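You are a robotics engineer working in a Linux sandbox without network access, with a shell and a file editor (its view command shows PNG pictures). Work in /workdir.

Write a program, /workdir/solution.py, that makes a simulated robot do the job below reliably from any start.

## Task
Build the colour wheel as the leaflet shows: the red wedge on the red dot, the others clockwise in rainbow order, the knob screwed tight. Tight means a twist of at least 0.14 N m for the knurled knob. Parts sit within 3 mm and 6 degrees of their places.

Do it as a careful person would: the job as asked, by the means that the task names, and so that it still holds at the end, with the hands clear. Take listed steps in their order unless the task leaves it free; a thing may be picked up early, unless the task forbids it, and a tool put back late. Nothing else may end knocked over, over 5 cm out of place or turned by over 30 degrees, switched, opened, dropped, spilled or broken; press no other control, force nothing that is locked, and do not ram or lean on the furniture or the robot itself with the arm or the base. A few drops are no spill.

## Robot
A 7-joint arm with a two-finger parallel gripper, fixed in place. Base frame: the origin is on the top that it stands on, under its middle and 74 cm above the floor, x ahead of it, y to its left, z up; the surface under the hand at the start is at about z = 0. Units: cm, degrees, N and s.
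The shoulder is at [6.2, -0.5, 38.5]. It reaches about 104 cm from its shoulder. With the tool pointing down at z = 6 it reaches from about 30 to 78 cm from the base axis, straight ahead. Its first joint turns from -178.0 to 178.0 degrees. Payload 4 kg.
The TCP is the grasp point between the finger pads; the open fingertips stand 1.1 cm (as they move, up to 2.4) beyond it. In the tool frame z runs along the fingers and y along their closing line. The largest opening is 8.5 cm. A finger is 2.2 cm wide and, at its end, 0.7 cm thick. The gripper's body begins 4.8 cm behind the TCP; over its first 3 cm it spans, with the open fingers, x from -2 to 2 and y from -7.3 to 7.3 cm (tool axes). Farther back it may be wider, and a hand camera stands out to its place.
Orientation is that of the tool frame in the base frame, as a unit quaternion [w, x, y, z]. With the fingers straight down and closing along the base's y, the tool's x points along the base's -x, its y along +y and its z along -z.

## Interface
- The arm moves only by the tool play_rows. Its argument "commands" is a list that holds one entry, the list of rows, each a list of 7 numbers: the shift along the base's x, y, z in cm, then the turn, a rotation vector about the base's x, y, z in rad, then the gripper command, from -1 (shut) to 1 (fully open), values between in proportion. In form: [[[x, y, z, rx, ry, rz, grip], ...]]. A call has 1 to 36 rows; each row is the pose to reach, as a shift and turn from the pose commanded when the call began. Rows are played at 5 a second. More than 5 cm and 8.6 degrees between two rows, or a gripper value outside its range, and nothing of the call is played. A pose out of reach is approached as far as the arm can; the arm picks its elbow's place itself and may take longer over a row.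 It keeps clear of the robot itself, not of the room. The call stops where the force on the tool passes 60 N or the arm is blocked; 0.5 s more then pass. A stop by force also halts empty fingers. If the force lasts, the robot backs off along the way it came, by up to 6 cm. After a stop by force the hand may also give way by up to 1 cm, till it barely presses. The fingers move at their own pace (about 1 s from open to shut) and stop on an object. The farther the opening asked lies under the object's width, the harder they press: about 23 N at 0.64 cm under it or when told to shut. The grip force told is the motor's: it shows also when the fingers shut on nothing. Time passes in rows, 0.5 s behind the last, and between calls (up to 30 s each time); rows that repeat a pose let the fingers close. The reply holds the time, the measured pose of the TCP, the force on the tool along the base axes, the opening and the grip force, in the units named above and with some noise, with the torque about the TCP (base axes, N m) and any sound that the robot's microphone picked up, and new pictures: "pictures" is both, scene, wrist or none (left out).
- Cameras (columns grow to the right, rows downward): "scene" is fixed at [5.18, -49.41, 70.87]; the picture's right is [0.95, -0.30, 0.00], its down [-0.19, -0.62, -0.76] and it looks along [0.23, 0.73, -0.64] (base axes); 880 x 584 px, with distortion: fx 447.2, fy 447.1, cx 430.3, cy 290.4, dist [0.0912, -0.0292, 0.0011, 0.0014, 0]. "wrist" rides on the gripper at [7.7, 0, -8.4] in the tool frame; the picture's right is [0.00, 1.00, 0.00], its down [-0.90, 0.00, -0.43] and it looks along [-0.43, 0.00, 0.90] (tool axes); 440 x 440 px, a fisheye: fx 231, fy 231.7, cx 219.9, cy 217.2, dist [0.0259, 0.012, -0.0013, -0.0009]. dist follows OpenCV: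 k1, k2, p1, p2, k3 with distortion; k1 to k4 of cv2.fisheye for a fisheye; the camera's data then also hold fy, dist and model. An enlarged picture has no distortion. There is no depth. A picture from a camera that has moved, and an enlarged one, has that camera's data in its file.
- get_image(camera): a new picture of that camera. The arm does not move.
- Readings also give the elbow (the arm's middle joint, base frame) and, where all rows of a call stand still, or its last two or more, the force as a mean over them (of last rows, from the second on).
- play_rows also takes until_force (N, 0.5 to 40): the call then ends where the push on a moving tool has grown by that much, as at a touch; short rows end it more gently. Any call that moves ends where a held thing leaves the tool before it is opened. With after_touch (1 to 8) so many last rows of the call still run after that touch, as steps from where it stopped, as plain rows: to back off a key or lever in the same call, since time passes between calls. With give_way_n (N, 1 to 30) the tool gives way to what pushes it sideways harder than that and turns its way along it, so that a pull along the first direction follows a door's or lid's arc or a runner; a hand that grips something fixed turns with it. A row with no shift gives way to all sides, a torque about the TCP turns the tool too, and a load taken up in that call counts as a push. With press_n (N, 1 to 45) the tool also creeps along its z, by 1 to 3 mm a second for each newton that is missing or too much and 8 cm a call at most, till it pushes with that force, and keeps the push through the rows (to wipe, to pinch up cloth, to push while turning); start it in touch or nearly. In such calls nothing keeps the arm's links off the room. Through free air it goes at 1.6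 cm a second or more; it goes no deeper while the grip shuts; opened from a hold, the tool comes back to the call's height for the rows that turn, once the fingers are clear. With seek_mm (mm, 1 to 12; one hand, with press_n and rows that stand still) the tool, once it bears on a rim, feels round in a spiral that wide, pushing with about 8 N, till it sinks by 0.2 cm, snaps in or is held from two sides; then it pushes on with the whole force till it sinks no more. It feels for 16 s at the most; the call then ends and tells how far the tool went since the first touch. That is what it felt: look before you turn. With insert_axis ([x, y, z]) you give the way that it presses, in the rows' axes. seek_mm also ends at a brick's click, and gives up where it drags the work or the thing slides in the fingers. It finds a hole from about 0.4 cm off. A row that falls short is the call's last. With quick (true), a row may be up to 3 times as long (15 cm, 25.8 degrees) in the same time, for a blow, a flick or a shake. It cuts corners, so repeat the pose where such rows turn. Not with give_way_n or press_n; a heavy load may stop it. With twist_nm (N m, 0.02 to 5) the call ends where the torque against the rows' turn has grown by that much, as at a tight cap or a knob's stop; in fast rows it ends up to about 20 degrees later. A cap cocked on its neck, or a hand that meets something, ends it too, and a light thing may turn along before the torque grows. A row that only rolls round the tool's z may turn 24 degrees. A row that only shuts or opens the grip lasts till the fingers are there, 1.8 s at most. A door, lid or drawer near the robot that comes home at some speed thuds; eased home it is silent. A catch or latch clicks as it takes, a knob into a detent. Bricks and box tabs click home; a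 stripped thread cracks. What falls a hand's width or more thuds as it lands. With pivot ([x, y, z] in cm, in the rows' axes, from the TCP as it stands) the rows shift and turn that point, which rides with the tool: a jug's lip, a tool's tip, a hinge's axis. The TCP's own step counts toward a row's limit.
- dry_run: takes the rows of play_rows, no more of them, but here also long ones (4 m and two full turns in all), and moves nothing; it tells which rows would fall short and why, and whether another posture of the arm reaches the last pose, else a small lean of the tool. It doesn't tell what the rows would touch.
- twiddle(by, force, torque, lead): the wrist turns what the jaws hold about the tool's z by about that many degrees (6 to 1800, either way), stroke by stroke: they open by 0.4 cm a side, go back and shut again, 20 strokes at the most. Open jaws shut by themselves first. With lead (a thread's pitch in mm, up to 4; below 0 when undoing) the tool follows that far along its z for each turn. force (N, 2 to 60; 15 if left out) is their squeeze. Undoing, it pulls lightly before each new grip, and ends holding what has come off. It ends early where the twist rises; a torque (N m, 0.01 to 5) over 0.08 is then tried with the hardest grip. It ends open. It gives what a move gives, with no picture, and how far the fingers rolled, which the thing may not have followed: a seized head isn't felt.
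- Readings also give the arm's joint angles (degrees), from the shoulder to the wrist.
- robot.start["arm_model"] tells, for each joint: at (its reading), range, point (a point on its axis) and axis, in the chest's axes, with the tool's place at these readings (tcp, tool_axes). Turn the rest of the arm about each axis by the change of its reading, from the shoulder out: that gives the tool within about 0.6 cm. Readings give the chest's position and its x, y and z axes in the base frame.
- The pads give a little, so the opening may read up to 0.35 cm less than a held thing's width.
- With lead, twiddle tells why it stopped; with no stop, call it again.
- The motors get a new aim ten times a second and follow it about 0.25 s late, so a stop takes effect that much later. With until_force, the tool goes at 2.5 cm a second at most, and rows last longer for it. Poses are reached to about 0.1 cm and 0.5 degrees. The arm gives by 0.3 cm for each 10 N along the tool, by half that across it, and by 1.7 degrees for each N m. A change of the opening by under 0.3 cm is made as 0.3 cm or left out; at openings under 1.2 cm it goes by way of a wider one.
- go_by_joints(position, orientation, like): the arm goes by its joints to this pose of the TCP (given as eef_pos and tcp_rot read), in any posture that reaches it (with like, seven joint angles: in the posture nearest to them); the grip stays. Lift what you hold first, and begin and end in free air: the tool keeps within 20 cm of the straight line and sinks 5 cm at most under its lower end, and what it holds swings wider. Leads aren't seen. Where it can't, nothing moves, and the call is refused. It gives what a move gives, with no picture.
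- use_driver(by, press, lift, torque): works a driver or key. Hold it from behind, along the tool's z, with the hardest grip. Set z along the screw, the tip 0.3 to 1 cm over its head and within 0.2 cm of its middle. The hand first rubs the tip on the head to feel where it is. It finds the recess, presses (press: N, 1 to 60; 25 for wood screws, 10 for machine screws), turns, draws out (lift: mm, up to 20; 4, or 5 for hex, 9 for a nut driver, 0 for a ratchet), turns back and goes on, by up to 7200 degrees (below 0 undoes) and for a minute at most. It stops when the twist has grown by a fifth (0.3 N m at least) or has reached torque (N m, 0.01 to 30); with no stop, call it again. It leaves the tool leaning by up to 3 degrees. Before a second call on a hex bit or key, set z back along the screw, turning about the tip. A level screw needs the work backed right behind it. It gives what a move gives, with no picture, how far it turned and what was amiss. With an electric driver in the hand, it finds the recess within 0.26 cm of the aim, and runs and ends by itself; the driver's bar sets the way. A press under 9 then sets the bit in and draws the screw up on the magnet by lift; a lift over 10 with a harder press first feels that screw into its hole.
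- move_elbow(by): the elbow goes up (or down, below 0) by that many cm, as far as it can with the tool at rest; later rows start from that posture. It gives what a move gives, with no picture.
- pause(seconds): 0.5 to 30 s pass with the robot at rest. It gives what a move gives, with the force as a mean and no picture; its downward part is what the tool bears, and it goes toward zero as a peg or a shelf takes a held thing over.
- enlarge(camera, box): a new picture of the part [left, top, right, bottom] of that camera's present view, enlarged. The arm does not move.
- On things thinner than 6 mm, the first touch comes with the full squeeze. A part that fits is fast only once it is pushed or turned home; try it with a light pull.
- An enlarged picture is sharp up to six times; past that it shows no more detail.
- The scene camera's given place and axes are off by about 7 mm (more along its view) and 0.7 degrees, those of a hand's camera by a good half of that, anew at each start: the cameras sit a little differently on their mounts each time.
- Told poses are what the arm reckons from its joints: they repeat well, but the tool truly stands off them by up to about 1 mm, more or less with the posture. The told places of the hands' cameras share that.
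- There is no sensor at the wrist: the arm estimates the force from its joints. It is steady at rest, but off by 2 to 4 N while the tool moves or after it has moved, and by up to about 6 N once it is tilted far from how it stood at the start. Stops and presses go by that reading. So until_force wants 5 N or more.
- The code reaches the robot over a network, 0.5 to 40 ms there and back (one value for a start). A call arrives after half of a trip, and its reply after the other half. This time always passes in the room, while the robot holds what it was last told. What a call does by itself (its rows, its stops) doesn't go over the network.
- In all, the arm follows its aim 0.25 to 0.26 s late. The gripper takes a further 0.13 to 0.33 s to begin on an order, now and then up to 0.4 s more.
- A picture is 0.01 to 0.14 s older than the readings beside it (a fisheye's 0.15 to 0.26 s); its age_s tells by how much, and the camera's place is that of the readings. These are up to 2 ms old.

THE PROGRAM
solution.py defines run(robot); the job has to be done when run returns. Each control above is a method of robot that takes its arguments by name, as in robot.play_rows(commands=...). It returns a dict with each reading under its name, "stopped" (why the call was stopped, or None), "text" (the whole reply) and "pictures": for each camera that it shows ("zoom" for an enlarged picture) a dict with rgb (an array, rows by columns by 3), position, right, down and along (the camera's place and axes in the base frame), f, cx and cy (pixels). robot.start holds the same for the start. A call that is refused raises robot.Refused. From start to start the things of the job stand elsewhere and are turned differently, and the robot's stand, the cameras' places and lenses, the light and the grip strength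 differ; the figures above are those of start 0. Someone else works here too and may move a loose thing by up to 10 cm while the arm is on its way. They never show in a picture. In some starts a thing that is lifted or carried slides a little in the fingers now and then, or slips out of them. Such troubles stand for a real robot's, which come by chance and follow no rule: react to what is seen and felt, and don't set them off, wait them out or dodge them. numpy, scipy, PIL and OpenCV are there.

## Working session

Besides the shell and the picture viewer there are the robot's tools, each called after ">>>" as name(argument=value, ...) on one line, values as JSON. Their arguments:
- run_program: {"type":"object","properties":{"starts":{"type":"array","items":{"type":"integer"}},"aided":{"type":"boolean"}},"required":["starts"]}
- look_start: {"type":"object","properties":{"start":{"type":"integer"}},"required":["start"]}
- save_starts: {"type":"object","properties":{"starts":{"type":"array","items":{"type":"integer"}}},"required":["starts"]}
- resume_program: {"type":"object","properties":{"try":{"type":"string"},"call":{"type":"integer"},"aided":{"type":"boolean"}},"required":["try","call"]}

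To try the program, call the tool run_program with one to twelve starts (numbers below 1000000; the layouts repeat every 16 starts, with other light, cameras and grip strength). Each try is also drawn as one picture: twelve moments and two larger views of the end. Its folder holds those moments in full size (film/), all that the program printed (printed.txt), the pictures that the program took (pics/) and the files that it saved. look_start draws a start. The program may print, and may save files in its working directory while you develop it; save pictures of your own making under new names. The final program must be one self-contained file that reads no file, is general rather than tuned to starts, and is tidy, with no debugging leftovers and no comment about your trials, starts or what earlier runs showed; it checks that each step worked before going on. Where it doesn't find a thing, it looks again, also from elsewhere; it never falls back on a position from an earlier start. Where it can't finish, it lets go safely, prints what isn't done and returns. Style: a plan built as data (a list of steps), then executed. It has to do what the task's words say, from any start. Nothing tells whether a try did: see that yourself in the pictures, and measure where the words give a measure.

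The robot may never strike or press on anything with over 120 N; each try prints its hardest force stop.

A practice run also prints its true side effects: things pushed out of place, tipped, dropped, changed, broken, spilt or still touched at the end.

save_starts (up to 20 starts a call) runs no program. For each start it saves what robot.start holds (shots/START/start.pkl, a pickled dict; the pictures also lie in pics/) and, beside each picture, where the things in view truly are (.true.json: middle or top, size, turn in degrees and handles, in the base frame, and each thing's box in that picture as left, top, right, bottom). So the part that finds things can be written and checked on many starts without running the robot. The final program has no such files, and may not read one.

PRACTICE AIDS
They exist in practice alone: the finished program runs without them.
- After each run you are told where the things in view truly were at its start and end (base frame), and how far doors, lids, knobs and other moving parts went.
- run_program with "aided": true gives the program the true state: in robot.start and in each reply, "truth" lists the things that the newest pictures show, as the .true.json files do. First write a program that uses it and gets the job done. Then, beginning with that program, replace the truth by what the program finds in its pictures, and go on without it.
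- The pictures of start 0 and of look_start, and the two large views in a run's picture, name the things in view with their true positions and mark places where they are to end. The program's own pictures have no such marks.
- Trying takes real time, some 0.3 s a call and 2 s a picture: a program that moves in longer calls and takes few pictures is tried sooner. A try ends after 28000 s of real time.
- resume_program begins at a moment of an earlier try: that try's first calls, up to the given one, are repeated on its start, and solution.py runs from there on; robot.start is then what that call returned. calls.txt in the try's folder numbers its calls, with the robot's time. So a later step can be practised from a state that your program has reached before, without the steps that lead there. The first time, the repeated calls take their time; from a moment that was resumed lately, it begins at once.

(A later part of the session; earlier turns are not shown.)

>>> run_program(starts=[1,2,5,13], aided=true)

```text
start 1: the program ran to its end; ended at 56 s after 33 calls; force stops 1, the hardest at 60 N; side effects: none; picture: runs/009_start1/film.png
truly, at the start (base frame, cm): spindle stand middle [37.2, 35.7, 4.6], turned -134.0 degrees; brass bush middle [-2.8, 23.0, 1.3], turned 22.0 degrees; pocket wheel middle [11.2, 35.9, 2.5], turned 50.0 degrees; red wedge middle [68.7, 36.4, 2.2], turned 8.0 degrees; orange wedge middle [51.9, 29.7, 2.2], turned -34.0 degrees; yellow wedge middle [57.0, 43.2, 2.2], turned -53.0 degrees; green wedge middle [57.9, 20.0, 2.2], turned 178.0 degrees; teal wedge middle [69.8, 43.3, 2.2], turned -4.0 degrees; blue wedge middle [68.7, 27.4, 2.2], turned -9.0 degrees; purple wedge middle [61.2, 31.9, 2.2], turned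 3.0 degrees; knurled knob middle [15.2, 23.1, 2.2], turned 0.0 degrees; wheel board middle [11.2, 31.9, 0.6], turned 0.0 degrees; colour wheel leaflet middle [35.2, 58.5, 13.3], turned 0.0 degrees
truly, at the end (base frame, cm): spindle stand middle [37.2, 35.7, 4.6], turned -134.0 degrees; brass bush middle [-2.8, 23.0, 1.3], turned 22.0 degrees; pocket wheel middle [11.2, 35.9, 2.5], turned 50.0 degrees; red wedge middle [68.7, 36.4, 2.2], turned 8.0 degrees; orange wedge middle [54.3, 25.0, 2.2], turned -43.0 degrees; yellow wedge middle [57.0, 43.2, 2.2], turned -53.0 degrees; green wedge middle [57.9, 20.0, 2.2], turned 178.0 degrees; teal wedge middle [69.8, 43.3, 2.2], turned -4.0 degrees; blue wedge middle [68.7, 27.4, 2.2], turned -9.0 degrees; purple wedge middle [61.2, 31.9, 2.2], turned 3.0 degrees; knurled knob middle [15.2, 23.1, 2.2], turned 0.0 degrees; wheel board middle [11.2, 31.9, 0.6], turned 0.0 degrees; blue t-shirt middle [-13.6, 43.8, 3.5], its own corners (two of the hem, then the upper outer ends) [[-14.1, 35.8, 0.2], [-15.9, 43.4, 0.1], [-3.8, 45.5, 0.1], [-20.9, 37.8, 0.3]], the middle of its top edge [-8.3, 53.1, 0.2], 17% lying open; colour wheel leaflet middle [35.2, 58.5, 13.3], turned 0.0 degrees
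wedges 0.1 1 2.4 [53.25 25.08 24.55] 0 [ 28.8  38.8   1.9  81.3  -1.5  60.  123.6]
wedges 0.1 3 7.7 [69.52 29.53 24.55] 0 [24.8 66.7  0.4 22.7 -0.6 90.8 35.4]
orange 0.1 5 11.4 [50.85 28.   10.79] 0 [31.2 50.1 -0.9 88.8  0.7 41.1 27.8]
orange 0.1 7 15.1 [49.68 24.83 10.14] 0 [ 29.6  48.5   0.5  95.   -1.   36.4 -28.3]
stand 0.1 8 16.7 [37.4  28.64 17.25] 0 [ 42.4  34.    0.5 109.2  -0.7  36.7 -41.2]
stand 0.2 10 20.2 [37.4  36.17 18.19] 0 [48.5 38.1 -0.8 97.5  1.  44.4  9.8]
stand 0.1 11 24.0 [30.88 32.28 17.25] 0 [ 52.6  32.5   0.6 112.5  -0.6  34.8  68.6]
left 0.1 13 26.6 [ 7.64 30.48 25.79] 0 [ 86.2  12.2  -0.6 124.4   0.3  43.4  33.1]
left 0.1 14 29.3 [18.52 25.53 24.55] 0 [ 62.1  11.5  -1.8 129.    0.6  39.3  -4.3]
knob 0.1 16 31.9 [13.92 23.89 10.04] 15 [ 70.6  39.9   0.  128.7  -1.5  26.5 -39. ]
knob 0.2 18 36.9 [20.01 27.01 13.88] 0 [  63.2   30.1    1.1  132.6   -1.9   17.3 -120.4]
knob 0.2 19 38.9 [11.27 27.29  8.82] 15 [  88.4   43.4   16.2  124.7  -25.5   30.5 -141.2]
bush 0.4 23 47.4 [ 3.38 28.45 19.05] 15 [ 86.8  29.3 -15.8 119.5  13.8  48.1 -22.3]
bush TROUBLE a move fell short: the force on the tool passed its limit at 60 N (the readings are from after the stop); the commanded pose is now the measured one
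bush TROUBLE go_by_joints was refused: it found no way there; nothing moved
wheel 0.1 25 52.2 [16.25 32.17 14.71] 0 [ 71.   30.9  -1.4 126.1   1.8  23.1 -13.9]
wheel 0.2 27 55.6 [11.36 35.5  15.54] 0 [ 79.6  31.2  -2.  121.9   2.2  27.   36.7]

start 2: the program ran to its end; ended at 86 s after 38 calls; force stops 0; side effects: none; picture: runs/009_start2/film.png
truly, at the start (base frame, cm): spindle stand middle [32.6, -36.9, 4.6], turned -80.0 degrees; brass bush middle [16.8, -6.3, 1.3], turned 0.0 degrees; pocket wheel middle [38.9, -15.5, 2.5], turned 95.0 degrees; red wedge middle [36.4, -68.7, 2.2], turned -82.0 degrees; orange wedge middle [27.2, -49.2, 2.1], turned -32.0 degrees; yellow wedge middle [46.2, -70.6, 1.8], turned -121.0 degrees; green wedge middle [18.0, -50.4, 1.9], turned 41.0 degrees; teal wedge middle [41.9, -49.0, 2.0], turned 30.0 degrees; blue wedge middle [27.4, -68.7, 2.2], turned -99.0 degrees; purple wedge middle [27.9, -59.3, 2.2], turned -20.0 degrees; knurled knob middle [26.4, -11.9, 2.2], turned 137.0 degrees; wedge board middle [32.0, -61.2, 0.6], turned -90.0 degrees
truly, at the end (base frame, cm): spindle stand middle [32.6, -36.9, 4.6], turned -80.0 degrees; brass bush middle [16.8, -6.3, 1.3], turned 0.0 degrees; pocket wheel middle [38.9, -15.5, 2.5], turned 95.0 degrees; red wedge middle [36.4, -68.7, 2.2], turned -82.0 degrees; orange wedge middle [27.2, -49.2, 2.1], turned -32.0 degrees; yellow wedge middle [46.2, -70.6, 1.8], turned -121.0 degrees; green wedge middle [18.0, -50.4, 1.9], turned 41.0 degrees; teal wedge middle [41.9, -49.0, 2.0], turned 30.0 degrees; blue wedge middle [27.4, -68.7, 2.2], turned -99.0 degrees; purple wedge middle [27.9, -59.3, 2.2], turned -20.0 degrees; knurled knob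 middle [26.4, -11.9, 2.2], turned 137.0 degrees; wheel board middle [31.9, -11.2, 0.6], turned -90.0 degrees; colour wheel leaflet middle [58.5, -35.2, 13.3], turned -90.0 degrees; blue t-shirt middle [43.8, 13.6, 3.5], its own corners (two of the hem, then the upper outer ends) [[35.8, 14.1, 0.2], [43.4, 15.9, 0.1], [45.5, 3.7, 0.1], [37.8, 20.9, 0.3]], the middle of its top edge [53.1, 8.3, 0.2], 17% lying open
wedges 0.1 1 2.6 [ 28.87 -60.13  25.78] 0 [ -69.    53.     0.4   50.    -0.1   76.8 -110.9]
wedges 0.2 3 6.1 [ 27.1  -45.76  21.27] 15 [ -63.9   30.6    1.7  107.6   -0.9   26.7 -114.1]
orange 0.1 4 8.0 [ 29.18 -49.13  10.68] 0 [ -63.2   51.4    2.8   85.9   -3.1   42.7 -112.8]
orange 0.1 6 11.6 [ 32.51 -49.73  10.03] 0 [-62.1  54.2  -0.1  80.6   0.2  45.4 -58.4]
yellow 0.1 7 14.5 [ 46.05 -66.95   9.82] 15 [-59.   73.9   0.3  35.5   0.   55.7 -60.8]
yellow 0.1 10 23.1 [ 43.42 -69.71  10.11] 15 [-62.3  76.6  -1.   28.7   0.5  59.9  91.8]
stand 0.1 12 27.1 [ 33.09 -36.69  18.18] 0 [-54.2  35.8  -0.7 102.6   0.8  41.4  82.8]
stand 0.1 14 30.6 [ 29.19 -43.23  17.24] 0 [-61.8  40.1   0.5  95.5  -0.6  44.5  32.7]
stand 0.1 16 36.1 [ 26.27 -33.49  17.24] 0 [-58.7  31.2   0.5 115.6  -0.5  33.1 -60.6]
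left 0.1 17 38.3 [ 27.83 -12.23  25.78] 0 [-29.1   5.7   0.1 132.9   0.4  41.4 -61.3]
left 0.1 20 44.7 [30.56 -7.74 25.78] 0 [-22.    6.8  -4.6 131.8   0.8  41.2  46.6]
knob 0.1 21 47.0 [ 26.19 -14.12   9.85] 15 [-33.8  40.    0.3 129.8   1.9  25.   62.2]
knob 0.2 24 51.1 [ 23.46 -15.36   9.68] 15 [-38.6  39.9   0.  132.7   6.   22.2 123. ]
knob 0.2 26 58.0 [ 23.52 -15.7    9.62] 15 [-39.   40.2   0.2 131.8   5.7  23.    3.8]
bush 0.3 28 60.1 [22.2  -9.52 19.22] 15 [-30.2  20.1   0.3 136.7   0.2  38.3   0.5]
bush 0.2 31 68.3 [25.08 -5.53 11.57] 15 [-21.6  35.6  -1.8 138.5  -4.   20.7 143.7]
bush 0.2 32 72.9 [ 20.73 -11.73   6.92] 15 [-57.7  50.7 -29.5 139.4  68.1  25.8 145.2]
wheel 0.2 35 77.2 [ 32.66 -16.19  14.7 ] 0 [-32.7  29.2  -1.8 130.7   2.9  20.2 118.5]
wheel 0.3 37 85.5 [ 33.04 -18.09  14.7 ] 0 [-33.4  30.    0.6 128.5  -0.8  21.6 -25.2]

start 5: the program ran to its end; ended at 75 s after 40 calls; force stops 0; side effects: none; picture: runs/009_start5/film.png
truly, at the start (base frame, cm): spindle stand middle [47.4, 17.0, 4.6], turned 104.0 degrees; brass bush middle [64.1, 41.6, 1.0], turned 44.0 degrees; pocket wheel middle [72.7, 21.5, 2.5], turned 48.0 degrees; red wedge middle [34.3, -18.9, 2.2], turned -9.0 degrees; orange wedge middle [43.5, 0.4, 1.9], turned -51.0 degrees; yellow wedge middle [40.1, -25.8, 1.8], turned 147.0 degrees; green wedge middle [29.8, 0.3, 2.2], turned -123.0 degrees; teal wedge middle [50.1, -5.2, 1.8], turned -65.0 degrees; blue wedge middle [27.4, -11.4, 2.2], turned -144.0 degrees; purple wedge middle [35.9, -9.3, 2.2], turned -132.0 degrees; knurled knob middle [62.1, 33.2, 2.2], turned -58.0 degrees; wedge board middle [35.9, -9.3, 0.6], turned -135.0 degrees; rag tub middle [24.8, -31.7, 3.5], turned -135.0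 degrees; polishing cloth middle [20.8, -32.9, 3.4], its own corners [[27.7, -23.7, 0.5], [25.3, -33.8, 0.5], [21.2, -42.8, -3.2], [15.9, -25.5, 1.0]], 18% lying open
truly, at the end (base frame, cm): spindle stand middle [47.4, 17.0, 4.6], turned 104.0 degrees; brass bush middle [64.1, 41.6, 1.0], turned 44.0 degrees; pocket wheel middle [72.7, 21.5, 2.5], turned 48.0 degrees; red wedge middle [34.3, -18.9, 2.2], turned -9.0 degrees; orange wedge middle [43.5, 0.4, 1.9], turned -51.0 degrees; yellow wedge middle [40.1, -25.8, 1.8], turned 147.0 degrees; green wedge middle [29.8, 0.3, 2.2], turned -123.0 degrees; teal wedge middle [50.1, -5.2, 1.8], turned -65.0 degrees; blue wedge middle [27.4, -11.4, 2.2], turned -144.0 degrees; purple wedge middle [35.9, -9.3, 2.2], turned -132.0 degrees; knurled knob middle [62.1, 33.2, 2.2], turned -58.0 degrees; wheel board middle [72.4, 27.3, 0.6], turned -138.0 degrees; colour wheel leaflet middle [74.7, -7.1, 13.3], turned -133.0 degrees; blue t-shirt middle [97.2, 35.2, 3.5], its own corners (two of the hem, then the upper outer ends) [[91.8, 41.2, 0.2], [98.5, 37.1, 0.1], [91.4, 27.1, 0.1], [98.1, 44.6, 0.3]], the middle of its top edge [100.0, 25.0, 0.2], 17% lying open; wedge board middle [35.9, -9.3, 0.6], turned -135.0 degrees
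wedges 0.1 1 1.9 [ 34.04 -10.14  25.8 ] 0 [ -20.2   11.5   -0.4  125.5    0.3   43.  -130.3]
wedges 0.2 4 9.3 [39.19  0.78 24.56] 0 [  0.6  16.8  -0.5 121.    0.1  42.3  -1.2]
orange 0.1 5 11.3 [41.48  0.46 10.5 ] 0 [  0.4  38.4  -0.1 124.2   0.2  17.5  -0.8]
orange 0.1 7 15.2 [38.16 -0.1   9.85] 0 [ -0.5  38.1   0.1 130.6  -0.8  11.2 -58.6]
yellow 0.7 9 18.5 [ 39.1  -19.18   8.74] 15 [-16.8  42.1  15.7 134.6  36.5 -13.2 -39.6]
yellow 0.6 11 22.5 [ 29.7  -28.31  20.13] 15 [-53.6  20.5   0.3 132.  -18.6  13.9  11.3]
stand 0.1 14 28.9 [47.85 16.81 18.2 ] 0 [ 22.5  35.2   0.8 103.6  -0.5  41.  -51.3]
stand 0.1 15 32.2 [43.96 23.31 17.26] 0 [ 30.8  35.9  -0.8 105.    0.8  39.   -2. ]
stand 0.1 17 38.0 [41.09 13.56 17.26] 0 [ 19.4  30.   -1.8 118.4   1.4  31.5  97.5]
left 0.1 19 41.2 [60.43 27.85 24.56] 0 [26.4 48.6 -1.  61.6  0.6 69.6 92.5]
left 0.1 22 47.9 [67.19 27.68 25.69] 15 [ 24.2  45.7   0.3  67.2  -0.8  52.  -23.5]
knob 0.1 23 49.4 [59.77 33.26  9.85] 0 [ 32.2  61.9   1.2  62.   -1.4  56.2 -30.9]
knob 0.1 25 53.1 [56.75 33.36  9.24] 0 [32.6 59.4 -1.4 69.5  1.6 51.1 25.8]
knob 0.1 27 58.8 [61.94 27.85  9.24] 0 [ 26.   61.4  -0.7  64.5   0.6  53.9 123.3]
bush 0.1 28 60.5 [63.94 36.25  8.04] 0 [ 31.7  71.1  -0.6  43.9   0.6  65.1 117.8]
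bush 0.1 30 64.3 [64.04 39.27  8.65] 0 [34.  74.2  0.6 35.  -0.8 71.  56.5]
bush 0.1 31 68.0 [64.2  36.35  8.04] 0 [31.9 71.6  0.2 42.4 -0.3 66.  -1.5]
wheel 0.1 32 70.2 [72.28 21.32 15.55] 0 [17.7 68.3 -0.3 35.6  0.4 76.1 11.9]
wheel 0.1 34 74.6 [68.95 16.46 14.72] 0 [ 14.7  60.4   0.5  55.1  -0.6  64.4 -44.1]

start 13: the program ran to its end; ended at 64 s after 34 calls; force stops 0; side effects: none; picture: runs/009_start13/film.png
truly, at the start (base frame, cm): spindle stand middle [32.1, 49.5, 4.6], turned 89.0 degrees; brass bush middle [19.0, 80.4, 2.5], turned -81.0 degrees; pocket wheel middle [35.9, 73.8, 2.5], turned -40.0 degrees; red wedge middle [36.5, 16.3, 2.2], turned -82.0 degrees; orange wedge middle [18.1, 33.0, 1.8], turned 91.0 degrees; yellow wedge middle [44.2, 23.1, 2.2], turned 157.0 degrees; green wedge middle [28.0, 34.8, 2.2], turned -69.0 degrees; teal wedge middle [41.4, 33.1, 2.2], turned -135.0 degrees; blue wedge middle [27.5, 16.3, 2.2], turned -99.0 degrees; purple wedge middle [32.0, 23.8, 2.2], turned -87.0 degrees; knurled knob middle [17.1, 67.3, 1.6], turned -90.0 degrees; colour wheel leaflet middle [58.2, 51.7, 13.3], turned -91.0 degrees; wedge board middle [32.0, 23.8, 0.6], turned -90.0 degrees; wheel board middle [31.9, 73.8, 0.6], turned -90.0 degrees
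truly, at the end (base frame, cm): spindle stand middle [32.1, 49.5, 4.6], turned 89.0 degrees; brass bush middle [19.0, 80.4, 2.5], turned -81.0 degrees; pocket wheel middle [35.9, 73.8, 2.5], turned -40.0 degrees; red wedge middle [36.5, 16.3, 2.2], turned -82.0 degrees; orange wedge middle [18.1, 33.0, 1.8], turned 91.0 degrees; yellow wedge middle [44.2, 23.1, 2.2], turned 157.0 degrees; green wedge middle [28.0, 34.8, 2.2], turned -69.0 degrees; teal wedge middle [41.4, 33.1, 2.2], turned -135.0 degrees; blue wedge middle [27.5, 16.3, 2.2], turned -99.0 degrees; purple wedge middle [32.0, 23.8, 2.2], turned -87.0 degrees; knurled knob middle [17.1, 67.3, 1.6], turned -90.0 degrees; wheel board middle [31.9, 73.8, 0.6], turned -90.0 degrees; colour wheel leaflet middle [58.2, 51.7, 13.3], turned -91.0 degrees; blue t-shirt middle [43.9, 98.6, 3.5], its own corners (two of the hem, then the upper outer ends) [[35.8, 99.1, 0.2], [43.4, 100.9, 0.1], [45.5, 88.7, 0.1], [37.8, 105.9, 0.3]], the middle of its top edge [53.1, 93.3, 0.2], 17% lying open
wedges 0.1 1 2.5 [29.01 24.76 25.81] 0 [ 45.   15.9  -2.2 118.9   0.8  45.1 132.2]
wedges 0.3 5 11.5 [29.37 34.15 24.57] 0 [ 56.   25.3   0.8 106.5  -0.5  48.2 -24.7]
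orange 0.1 6 13.9 [16.24 31.98 10.41] 0 [ 72.6  37.7   0.8 127.9  -2.1  14.5 -39.8]
orange 0.1 7 17.5 [13.12 30.66  9.76] 0 [ 76.4  38.   -0.6 131.9   3.4  10.1   9.7]
stand 0.1 9 20.7 [32.06 49.89 18.21] 0 [61.6 46.8 -1.4 78.5  1.5 54.7 26.9]
stand 0.1 11 24.4 [28.45 43.33 17.27] 0 [60.8 39.8 -2.5 96.3  2.3 43.8 85.3]
stand 0.1 13 28.9 [36.43 42.54 16.69] 15 [ 53.3  37.5   0.5 106.   -6.8  21.8  12.9]
left 0.1 15 32.7 [27.57 72.32 25.73] 15 [ 73.7  59.7   1.1  37.7  -0.8  67.7 -13.2]
left 0.1 16 36.0 [16.98 67.83 22.5 ] 15 [81.7 50.   0.  64.6  2.9 50.7 36.8]
knob 0.1 17 37.6 [18.28 65.17  9.26] 0 [78.5 66.6 -2.  52.1  2.2 61.1 39.8]
knob 0.1 19 41.3 [19.78 62.71  8.65] 0 [ 77.8  64.2   0.7  59.1  -0.8  56.7 -16.8]
knob 0.1 21 46.9 [12.51 64.62  8.65] 0 [  84.7   65.2    1.3   56.6   -1.3   58.2 -113.4]
bush 0.1 23 49.2 [16.25 78.5   9.81] 15 [ 82.4  76.6  -1.   29.2   1.5  59.3 -83. ]
bush 0.1 24 52.9 [13.32 78.69  9.1 ] 15 [ 84.6  76.6  -2.4  30.7   4.2  57.5 -26.8]
bush 0.1 27 58.5 [18.67 73.39  7.93] 15 [79.2 69.2 -2.1 50.5  2.2 45.5 68.8]
wheel 0.1 28 60.1 [35.06 70.28 15.08] 15 [66.9 66.1 -1.5 43.6  1.6 55.3 81.8]
wheel 0.1 30 63.6 [40.92 69.92 14.71] 15 [63.  70.8  0.9 33.4 -2.5 61.  28.1]
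```

```bash
cd /workdir; ls; ls dev runs; cat dev/p1_core.py
```

```text
__pycache__
dev
ov.py
pics
runs
shots
solution.py
start0
tr.py
dev:
base0.py
cam.py
dbg.py
exp_collect.py
meas.py
mk.sh
mont.py
p1_core.py
p2_view.py
p3_parts.py
room.py
t1.py
t2.py
t3.py
t4.py
t5.py
t6.py
t7.py
t8.py
x8.npy

runs:
002_start1
003_start1
004_start14
005_start2
006_start1
007_start1
008_start3
009_start1
009_start13
009_start2
009_start5
"""Builds the colour wheel: bush, wheel, seven wedges and the knob go onto the spindle stand.

Lengths are in cm. A pose is a 4 x 4 matrix. A part's own frame has z along its axis and the origin
at its middle; a wedge's x points to its arc and the wheel's x to its red dots.
"""
from itertools import combinations, product

import cv2
import numpy as np
from scipy.optimize import least_squares
from scipy.spatial.transform import Rotation

X, Y, Z = np.eye(3)


class Trouble(Exception):
    """A step did not work out; the text says why."""


# ---------------------------------------------------------------- poses

def pose(rotation=None, position=(0, 0, 0)):
    result = np.eye(4)
    if rotation is not None:
        result[:3, :3] = rotation
    result[:3, 3] = position
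    return result


def at(x=0.0, y=0.0, z=0.0):
    return pose(None, (x, y, z))


def about(axis, degrees):
    return pose(Rotation.from_rotvec(np.radians(degrees) * np.asarray(axis, float)).as_matrix())


def inverse(frame):
    return pose(frame[:3, :3].T, -frame[:3, :3].T @ frame[:3, 3])


def shifted(frame, shift):
    return pose(frame[:3, :3], frame[:3, 3] + shift)


def nudged(frame, step):
    """The frame shifted by step[:3] and turned by step[3:] (rad), both in its own axes."""
    return frame @ pose(cv2.Rodrigues(np.array(step[3:6], float))[0], step[:3])


def placed(frame, points):
    return np.asarray(points) @ frame[:3, :3].T + frame[:3, 3]


def unit(vectors):
    return vectors / (np.linalg.norm(vectors, axis=-1, keepdims=True) + 1e-12)


def angle(a, b):
    return float(np.degrees(np.arccos(np.clip(unit(a) @ unit(b), -1, 1))))


def bearing(vector):
    return float(np.degrees(np.arctan2(vector[1], vector[0])))


def distance(a, b):
    return float(np.linalg.norm(a[:3, 3] - b[:3, 3]))


def turn_between(a, b):
    """The rotation vector, in base axes, that takes frame a's axes to frame b's."""
    return Rotation.from_matrix(b[:3, :3] @ a[:3, :3].T).as_rotvec()


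def with_axis(frame, axis):
    """The frame turned the short way until its z lies along the axis."""
    swing = about(unit(np.cross(frame[:3, 2], axis)), angle(frame[:3, 2], axis))
    return pose(swing[:3, :3] @ frame[:3, :3], frame[:3, 3])


def ring(radius, z, count=48, x=0.0):
    turn = np.arange(count) * 2 * np.pi / count
    return np.c_[x + radius * np.cos(turn), radius * np.sin(turn), np.full(count, z)]


def drum(radius, low, high, count=48):
    return np.vstack([ring(radius, low, count), ring(radius, high, count)])


def block(xs, ys, zs):
    return np.array(list(product(xs, ys, zs)), float)


# ---------------------------------------------------------------- the robot's build

SHOULDER = np.array([6.0, 0.0, 38.5])
UPPER_ARM, FOREARM, WRIST_TO_TCP = 42.08, 31.43, 30.96
JOINT_LOW = np.array([-168, -115, -165, 12, -160, -111, -160])
JOINT_HIGH = np.array([168, 115, 165, 142, 160, 111, 160])
SWIVELS = (0, 15, -15, 30, -30, 45, -45, 60, -60)
WIDEST = 8.5
DOWN = pose(np.diag([-1.0, 1.0, -1.0]))


def fingertip(width):
    """How far the fingertips stand beyond the TCP at this opening."""
    return float(np.sqrt(5.715 ** 2 - (width / 2 - 0.47) ** 2) - 3.25)


def hand_balls(width):
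    """Balls (x, y, z, radius in the tool frame) that cover the hand at this opening."""
    half, tip = width / 2, fingertip(width)
    knuckle, crank = np.array([half + 2.2, tip - 5.0]), np.array([6.2, -6.4 - 0.3 * width])
    side = [(x, half + 0.36, tip - 0.36, 0.36) for x in (-0.76, 0, 0.76)]
    side += [(x, half + 0.63, tip - back, 0.63) for x in (-0.5, 0.5) for back in (1.3, 2.2, 3.1)]
    side += [(x, half + 0.8, tip - 4.6, 0.95) for x in (-1.0, 1.0)]
    side += [(x, *spot, 0.95) for x in (-0.6, 0.6) for spot in np.linspace(knuckle, crank, 4)]
    side += [(0, 1.3, -6.8, 2.0), (0, 2.5, -9.0, 2.2), (6.0, 3.0, -15.3, 2.3)]
    middle = [(0, 0, z, 4.0) for z in (-12.5, -16, -20, -24)]
    middle += [(-4, 0, -9.8, 2.1), (-4, 0, -11.3, 2.1), (5.3, 0, -11.5, 1.2), (8.3, 0, -10, 2.2),
               (6, 0, -15.3, 2.3)]
    return np.vstack([side, np.array(side) * [1, -1, 1, 1], middle])


def spin(degrees, first, second):
    result = np.eye(3)
    cos, sin = np.cos(np.radians(degrees)), np.sin(np.radians(degrees))
    result[[first, second, first, second], [first, second, second, first]] = cos, cos, -sin, sin
    return result


def forward(joints):
    """The tool's pose at these joint angles, and balls that cover the arm."""
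    upper = spin(joints[0], 0, 1) @ spin(joints[1], 2, 0)
    fore = upper @ spin(-joints[2], 0, 1) @ spin(joints[3], 2, 0)
    tool = fore @ spin(-joints[4], 0, 1) @ spin(joints[5], 2, 0) @ spin(180 - joints[6], 0, 1)
    elbow = SHOULDER + UPPER_ARM * upper[:, 2]
    wrist = elbow + FOREARM * fore[:, 2]
    spots = np.vstack([np.linspace(SHOULDER, elbow, 9)[5:], np.linspace(elbow, wrist, 9)[1:]])
    radii = [5, 5, 5.5, 6.5, 5.5, 5, 5, 5, 5, 5, 5, 5.5]
    return pose(tool, wrist + WRIST_TO_TCP * tool[:, 2]), np.c_[spots, radii]


def backward(tool, swivel, flipped=False):
    """Joint angles that reach the pose with the third joint at swivel, or None."""
    wrist = tool[:3, 3] - WRIST_TO_TCP * tool[:3, 2] - SHOULDER
    cos = (wrist @ wrist - UPPER_ARM ** 2 - FOREARM ** 2) / (2 * UPPER_ARM * FOREARM)
    if abs(cos) > 1:
        return None
    bend = np.degrees(np.arccos(cos))
    fore = spin(-swivel, 0, 1) @ spin(bend, 2, 0)
    reach = UPPER_ARM * Z + FOREARM * fore[:, 2]
    if np.hypot(*wrist[:2]) <= abs(reach[1]):
        return None
    out = np.sqrt(wrist[:2] @ wrist[:2] - reach[1] ** 2)
    heading = bearing(wrist) - bearing((out, reach[1]))
    lean = bearing((wrist[2], out)) - bearing((reach[2], reach[0]))
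    rest = (spin(heading, 0, 1) @ spin(lean, 2, 0) @ fore).T @ tool[:3, :3] @ spin(180, 0, 1)
    roll, pitch, twist = -bearing(rest[:, 2]), angle(rest[:, 2], Z), -bearing(rest[2] * [-1, 1, 0])
    if flipped:
        roll, pitch, twist = roll + 180, -pitch, twist + 180
    joints = (np.array([heading, lean, swivel, bend, roll, pitch, twist]) + 180) % 360 - 180
    return joints if np.all((joints >= JOINT_LOW) & (joints <= JOINT_HIGH)) else None


# ---------------------------------------------------------------- what is in the way

FACETS = unit(np.vstack([ring(1, -1, 28), ring(1, 0, 28), ring(1, 1, 28), Z, -Z]))
BOARD_TOP = 1.2
MOUNT = [block((-9, 12.6), (-14, 22.8), (7.0, 10.3)), drum(11.8, 0, 8), drum(5.5, 8, 40) + [6, 0, 0],
         drum(5.5, 8, 12) + [-5.5, 19, 0], drum(4, 8, 120) + [-5.5, 19, 0]]
# The bench frame has its origin under the middle of the wedge board and y towards the wall.
FURNITURE = {
    "cabinet": block((-90, 36), (7, 40), (56.5, 130)),
    "back wall": block((-90, 90), (35, 60), (0, 130)),
    "side wall": block((-110, -82), (-90, 40), (0, 130)),
    "tub": block((12.8, 38), (-9, 26), (0, 7.6)),
    "cloth": block((-85, -67), (1, 28), (0, 7.5)),
    "leaflet": np.vstack([block((-51, -2), (14.5, 38), (0, 1)), block((-51, -2), (33, 38), (28,))]),
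}


class Obstacles:
    """Convex solids, each kept as the planes that enclose it."""

    def __init__(self, solids):
        normals = [FACETS @ frame[:3, :3].T for frame, _ in solids]
        self.limits = np.array([(placed(frame, points) @ facets.T).max(0)
                                for (frame, points), facets in zip(solids, normals)])
        self.normals = np.vstack(normals)

    def gap(self, balls, frame=None):
        """The least distance from the balls to a solid or to the bench top."""
        middles = balls[:, :3] if frame is None else placed(frame, balls[:, :3])
        outside = (middles @ self.normals.T).reshape(len(balls), *self.limits.shape) - self.limits
        return float((np.minimum(outside.max(2).min(1), middles[:, 2]) - balls[:, 3]).min())


def posture(path, obstacles, near):
    """The handiest joint angles from which the arm can follow the path, and their cost; or None."""
    best = None
    for swivel in SWIVELS:
        if best is not None and abs(swivel) / 10 > best[1]:
            break
        for flipped in (False, True):
            chain = [backward(tool, swivel, flipped) for tool in path]
            if any(joints is None for joints in chain):
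                continue
            if len(chain) > 1 and np.abs(np.diff(chain, axis=0)).max() > 40:
                continue
            gap = min(obstacles.gap(forward(joints)[1]) for joints in chain)
            margin = np.minimum(chain - JOINT_LOW, JOINT_HIGH - chain).min()
            cost = (abs(swivel) / 10 + max(0, 3 - gap) + max(0, 10 - margin) / 5
                    + max(0, 15 - np.abs(chain)[:, 5].min()) / 5
                    + max(0, abs(chain[0][4]) - 70) / 20 + np.abs(chain[0] - near).max() / 90)
            if gap > 0.3 and (best is None or cost < best[1]):
                best = chain[0], cost
    return best


# ---------------------------------------------------------------- moving

class Arm:
    """The robot's controls in terms of poses."""

    def __init__(self, robot):
        self.robot = robot
        self.opening = WIDEST
        self.note(robot.start)

    def note(self, reply):
        w, x, y, z = reply["tcp_rot"]
        self.tool = pose(Rotation.from_quat([x, y, z, w]).as_matrix(), reply["eef_pos"])
        self.joints = np.array(reply["joint angles"], float)
        self.width = reply["grip_width"]
        self.force = np.array(reply["wrist_force"], float)
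        self.reply = reply
        return reply

    def call(self, control, **arguments):
        try:
            return self.note(getattr(self.robot, control)(**arguments))
        except self.robot.Refused as refusal:
            raise Trouble(f"{control} was refused: {refusal}") from refusal

    def rows(self, steps):
        grip = float(np.clip(2 * self.opening / WIDEST - 1, -1, 1))
        return [[[*map(float, step), grip] for step in steps]]

    def play(self, steps, **options):
        return self.call("play_rows", commands=self.rows(steps), **options)

    def way_to(self, target):
        return np.r_[target[:3, 3] - self.tool[:3, 3], turn_between(self.tool, target)]

    def slide(self, target, pace=1.5, **options):
        """Goes straight to the target at pace cm a row. Gives the reason if it was stopped."""
        way = self.way_to(target)
        count = max(np.linalg.norm(way[:3]) / pace, np.linalg.norm(way[3:]) / 0.07)
        count = int(np.clip(np.ceil(count), 1, 35))
        shares = [*np.arange(1, count + 1) / count, 1]
        return self.play([way * share for share in shares], **options)["stopped"]

    def move(self, target, pace=1.5):
        """Goes straight to the target through free air."""
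        stopped = self.slide(target, pace)
        if stopped or distance(self.tool, target) > 0.8:
            raise Trouble(f"a move fell short: {stopped or 'out of reach'}")

    def settle(self, target):
        """Takes out what is left between the tool and a target close by."""
        for _ in range(3):
            way = self.way_to(target)
            if np.linalg.norm(way[:3]) < 0.025 and np.linalg.norm(way[3:]) < 0.004:
                return
            self.move(target, 0.6)

    def can_slide(self, target):
        try:
            answer = self.robot.dry_run(commands=self.rows([self.way_to(target)]))
        except self.robot.Refused:
            return False
        return "would fall short" not in answer["text"]

    def grip(self, opening):
        self.opening = opening
        self.play([np.zeros(6)] * 3)

    def jump(self, target, joints):
        x, y, z, w = Rotation.from_matrix(target[:3, :3]).as_quat()
        reply = self.call("go_by_joints", position=target[:3, 3].tolist(),
                          orientation=[float(w), float(x), float(y), float(z)], like=joints.tolist())
        if reply["stopped"]:
            raise Trouble(f"a move fell short: {reply['stopped']}")

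    def travel(self, target, joints, obstacles, balls):
        """Goes by its joints to the target, by way of higher postures if something is in the way."""

        def gap(angles):
            tool, arm = forward(angles)
            return min(obstacles.gap(balls, tool), obstacles.gap(arm) + 1.5)

        def is_free(start, end):
            count = int(np.abs(end - start).max() / 3) + 3
            gaps = np.array([gap(angles) for angles in np.linspace(start, end, count)])
            return gaps.min() >= min(1.5, gaps[0] - 0.1, gaps[-1] - 0.1)

        def detours(tool, angles):
            outward = unit((tool[:3, 3] - SHOULDER) * [1, 1, 0])
            found = [backward(shifted(tool, rise * Z + out * outward), angles[2], angles[5] < 0)
                     for rise, out in ((5, 0), (5, 6), (5, -8), (10, 0), (10, 10), (10, -15))]
            found.append(np.array([angles[0], 8, 0, 122, 0, 50, angles[6]]))
            return [via for via in found if via is not None]

        start = self.joints
        first, last = detours(self.tool, start), detours(target, joints)
        routes = [[]] + [[via] for via in first + last] + [list(pair) for pair in product(first, last)]
        for route in routes:
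            stops = [start, *route, joints]
            if all(is_free(a, b) for a, b in zip(stops, stops[1:])):
                break
        else:
            raise Trouble("no free way for the arm")
        legs = [angles for a, b in zip(stops, stops[1:])
                for angles in np.linspace(a, b, int(abs(b[0] - a[0]) / 60) + 2)[1:]]
        for angles in legs[:-1]:
            self.jump(forward(angles)[0], angles)
        self.jump(target, joints)
```

```bash
cd /workdir; cat dev/p2_view.py dev/p3_parts.py dev/dbg.py dev/exp_collect.py dev/mk.sh
```

```text
# ---------------------------------------------------------------- pictures

def camera_pose(picture):
    axes = np.array([picture["right"], picture["down"], picture["along"]], float).T
    return pose(Rotation.from_matrix(axes).as_matrix(), picture["position"])


class View:
    """A picture with its camera's pose, and the hand's pose and opening when it was taken."""

    def __init__(self, picture, camera, tool=None, width=WIDEST):
        self.picture, self.camera, self.tool, self.width = picture, camera, tool, width
        self.rgb = np.asarray(picture["rgb"])
        self.smooth = cv2.GaussianBlur(self.rgb.astype(np.float32), (0, 0), 0.9)
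        self.focal = np.array([picture["f"], picture.get("fy", picture["f"])], float)
        self.middle = np.array([picture["cx"], picture["cy"]], float)
        self.eye = camera[:3, 3]

    def pixels(self, points, camera=None):
        camera = self.camera if camera is None else camera
        local = (np.asarray(points) - camera[:3, 3]) @ camera[:3, :3]
        flat = local[..., :2] / np.maximum(local[..., 2:], 1e-3)
        model = self.picture.get("model")
        if model in ("fisheye", "radial"):
            k = self.picture["dist"]
            off = np.linalg.norm(flat, axis=-1, keepdims=True) + 1e-9
            if model == "fisheye":
                bent = np.arctan(off)
                flat = flat / off * bent * np.polyval([*k[3::-1], 1], bent ** 2)
            else:
                flat = flat * np.polyval([k[1], k[0], 1], np.minimum(off, 1.7) ** 2)
        return flat * self.focal + self.middle

    def rays(self, pixels):
        """Directions through pixels of an enlarged picture, which has no distortion."""
        flat = (np.asarray(pixels, float) - self.middle) / self.focal
        return unit(np.concatenate([flat, np.ones_like(flat[..., :1])], -1) @ self.camera[:3, :3].T)

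    def on_level(self, pixels, z):
        rays = self.rays(pixels)
        return self.eye + rays * (z - self.eye[2]) / rays[..., 2:]

    def inside(self, pixels, margin=2):
        size = np.array(self.rgb.shape[1::-1])
        return np.all((pixels >= margin) & (pixels <= size - 1 - margin), axis=-1)


def sample(image, pixels):
    pixels = pixels.astype(np.float32)
    return cv2.remap(image, pixels[..., 0], pixels[..., 1], cv2.INTER_LINEAR,
                     borderMode=cv2.BORDER_REPLICATE)


class Eyes:
    """Takes pictures. The hand camera's pose comes from the tool's pose and its mounting."""

    def __init__(self, arm):
        self.arm = arm
        picture = arm.robot.start["pictures"]["wrist"]
        self.lens = View(picture, camera_pose(picture))
        self.mounting = inverse(arm.tool) @ self.lens.camera

    def from_hand(self, picture):
        return View(picture, self.arm.tool @ self.mounting, self.arm.tool, self.arm.width)

    def wide(self):
        return self.from_hand(self.arm.robot.get_image(camera="wrist")["pictures"]["wrist"])

    def scene(self):
        picture = self.arm.robot.get_image(camera="scene")["pictures"]["scene"]
        return View(picture, camera_pose(picture))

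    def close_up(self, points):
        """An enlarged picture from the hand that takes in these points."""
        size = self.lens.rgb.shape[0]
        pixels = np.clip(self.lens.pixels(points, self.arm.tool @ self.mounting), 0, size)
        half = float(np.clip(np.ptp(pixels, axis=0).max() / 2, size / 12, size / 2))
        middle = np.clip((pixels.min(0) + pixels.max(0)) / 2, half, size - half)
        box = np.clip(np.r_[middle - half, middle + half], 0, size).tolist()
        return self.from_hand(self.arm.robot.enlarge(camera="wrist", box=box)["pictures"]["zoom"])


# ---------------------------------------------------------------- the parts

COLOURS = ("red", "orange", "yellow", "green", "teal", "blue", "purple")
SECTOR = 360 / len(COLOURS)
POCKET_RADIUS = 5.15
POCKET_FLOOR, WHEEL_TOP, HUB_TOP = 0.5, 1.2, 2.6
CONE_TOP, SPINDLE_TOP = 3.0, 9.3


def sector(inner, outer, inset, z):
    """The outline of a wedge or a pocket, about the wheel's axis."""
    half = np.radians(SECTOR / 2)
    heel = (inner, inner * np.tan(half) - inset / np.cos(half))
    arc = np.linspace(1, -1, 9) * (half - np.arcsin(inset / outer))
    flat = np.vstack([heel, np.c_[np.cos(arc), np.sin(arc)] * outer, (heel[0], -heel[1])])
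    return np.c_[flat, np.full(len(flat), z)]


WEDGE = np.vstack([sector(3.0, 7.3, 0.23, -1), sector(3.0, 7.3, 0.23, 0.88),
                   sector(3.13, 7.17, 0.36, 1)]) - POCKET_RADIUS * X
STAND = np.vstack([drum(6.5, 0, 1.2, 72), ring(6.1, 1.6, 72)])
SOLIDS = {
    "stand": [STAND, drum(1.7, 1.6, CONE_TOP), drum(0.5, CONE_TOP, SPINDLE_TOP)],
    "bush": [drum(1.0, -1.25, 1.25)],
    "wheel": [drum(7.8, 0, WHEEL_TOP, 72), drum(1.05, WHEEL_TOP, HUB_TOP)],
    "knob": [drum(1.6, -1, 1)],
    **{colour: [WEDGE] for colour in COLOURS},
}
BOARDS = [block((-11.5, 11.5), (-13, 13), (0, BOARD_TOP)), block((-59.5, -40.5), (-13, 13), (0, BOARD_TOP))]


class Bench:
    """What is known of the workplace: the bench frame and where each part was last seen."""

    def __init__(self, frame):
        self.frame = frame
        self.parts = {}

    def obstacles(self, without=(), extra=()):
        solids = [(np.eye(4), points) for points in MOUNT]
        solids += [(self.frame, points) for points in (*FURNITURE.values(), *BOARDS)]
        solids += [(frame, points) for name, frame in self.parts.items() if name not in without
                   for points in SOLIDS[name]]
        return Obstacles(solids + list(extra))


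def viewpoint(arm, eyes, obstacles, point, reach, others=(), apart=28, lift=2.5):
    """A tool pose and posture from which the hand's camera sees the point from about reach cm,
    along a line that differs from those to the other eye points."""
    outward = unit((point - SHOULDER) * [1, 1, 0])
    across = np.cross(outward, Z)
    balls = hand_balls(arm.opening)
    options = []
    for yaw, lean, side, farther in product(range(0, 360, 30), (0, 15, -15, 30, -30, 45, -45, -60),
                                            (0, 0.3, -0.3), (1, 1.3, 1.7)):
        tool = about(across, lean) @ about(Z, yaw) @ DOWN
        sight = tool[:3, :3] @ unit(np.array([-0.33, side, 1]))
        eye = point - reach * farther * sight
        tool[:3, 3] = eye - tool[:3, :3] @ eyes.mounting[:3, 3]
        slant = angle(sight, -Z)
        if slant < 65 and all(angle(sight, point - other) > apart for other in others):
            roll = np.degrees(np.linalg.norm(turn_between(arm.tool, tool)))
            options.append((abs(lean) / 20 + max(0, slant - 30) / 10 + 4 * (farther - 1) + abs(side) + roll / 120,
                            tool, eye))
    best = None
    for cost, tool, eye in sorted(options, key=lambda option: option[0]):
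        if best is not None and cost > best[0] - 0.3:
            break
        line = np.linspace(point + 5 * unit(eye - point), eye, 12)
        if obstacles.gap(balls, tool) < lift or obstacles.gap(np.c_[line, np.full(12, 0.7)]) < 0:
            continue
        found = posture([tool], obstacles, arm.joints)
        if found and (best is None or cost + found[1] < best[0]):
            best = cost + found[1], tool, found[0]
    if best is None:
        raise Trouble("no viewpoint within reach")
    return best[1:]


# ---- development only
import pickle, time
LOG=[]; TAG=['']
_fh=Eyes.from_hand
def _from_hand(self,picture):
    v=_fh(self,picture); LOG.append(dict(tag=TAG[0],tool=v.tool,mounting=self.mounting.copy(),width=v.width,t=self.arm.reply['t'],kind='wrist' if picture.get('model')=='fisheye' else 'zoom')); return v
Eyes.from_hand=_from_hand
def save_log(): pickle.dump(LOG,open('views.pkl','wb'))
np.set_printoptions(precision=2,suppress=True,linewidth=200)
ROOM={0:(35.9,-9.3,-135),1:(61.2,31.9,0),2:(31.9,-61.2,-90),3:(31.9,-61.2,-90),4:(35.9,-9.3,-135),5:(35.9,-9.3,-135),6:(35.9,-9.3,-135),7:(31.9,18.8,-90),8:(18.8,-31.9,180),9:(18.8,-31.9,180),10:(13.8,-31.9,180),11:(31.9,18.8,-90),12:(35.9,-9.3,-135),13:(31.9,23.8,-90),14:(31.9,18.8,-90),15:(35.9,-9.3,-135)}
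def run(robot):
    arm=Arm(robot); eyes=Eyes(arm)
    T={t['name']:t for t in robot.start['truth']}
    b=np.array(T['blue wedge']['centre'])
    x,y,a=min(ROOM.values(),key=lambda r:np.linalg.norm(placed(at(r[0],r[1])@about(Z,r[2]),[7.5,-4.5,2.2])-b))
    bench=Bench(at(x,y)@about(Z,a))
    for n,t in T.items():
        k=n.split()[0] if 'wedge' in n else n.split()[-1]
        if k in SOLIDS and 'board' not in n:
            c=np.array(t['centre']); c[2]=t['foot_top_z'][0] if k in('stand','wheel') else c[2]
            bench.parts[k]=at(*c)@about(Z,t['yaw']+90)
    obs=bench.obstacles(); t0=time.time()
    def look(tag,P,reach,rad,others=(),**kw):
        TAG[0]=tag
        try:
            c=time.time(); tool,q=viewpoint(arm,eyes,obs,P,reach,others,**kw); c=time.time()-c
            arm.travel(tool,q,obs,hand_balls(8.5))
            v=eyes.close_up(np.vstack([ring(rad,-1),ring(rad,1.5)])+P); print(tag,round(c,1),round(time.time()-t0),arm.reply['t'],tool[:3,3],round(angle(tool[:3,2],-Z)),arm.joints); return v
        except Trouble as e: print(tag,'TROUBLE',e)
    def many(tag,P,reach,rad,n):
        o=[]
        for i in range(n):
            v=look(tag,P,reach,rad,o)
            if v: o.append(v.eye)
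    many('wedges',placed(bench.frame,[-1,0,2]),34,20,2)
    W=[c for c in COLOURS if T[c+' wedge']['tilt']][:2] or ['orange']
    for c in W: many(c,bench.parts[c][:3,3],18,4.2,2)
    many('stand',bench.parts['stand'][:3,3]+2*Z,26,8.5,3)
    many('left',placed(bench.frame,[-52,-4,2]),34,20,2)
    many('knob',bench.parts['knob'][:3,3],17,3,3)
    many('bush',bench.parts['bush'][:3,3],17,3,3)
    many('wheel',bench.parts['wheel'][:3,3]+Z,23,9,2)
    save_log()
#!/bin/bash
cd /workdir/dev; cat p[0-9]_*.py "$@" > ../solution.py; python3 -m py_compile ../solution.py
```

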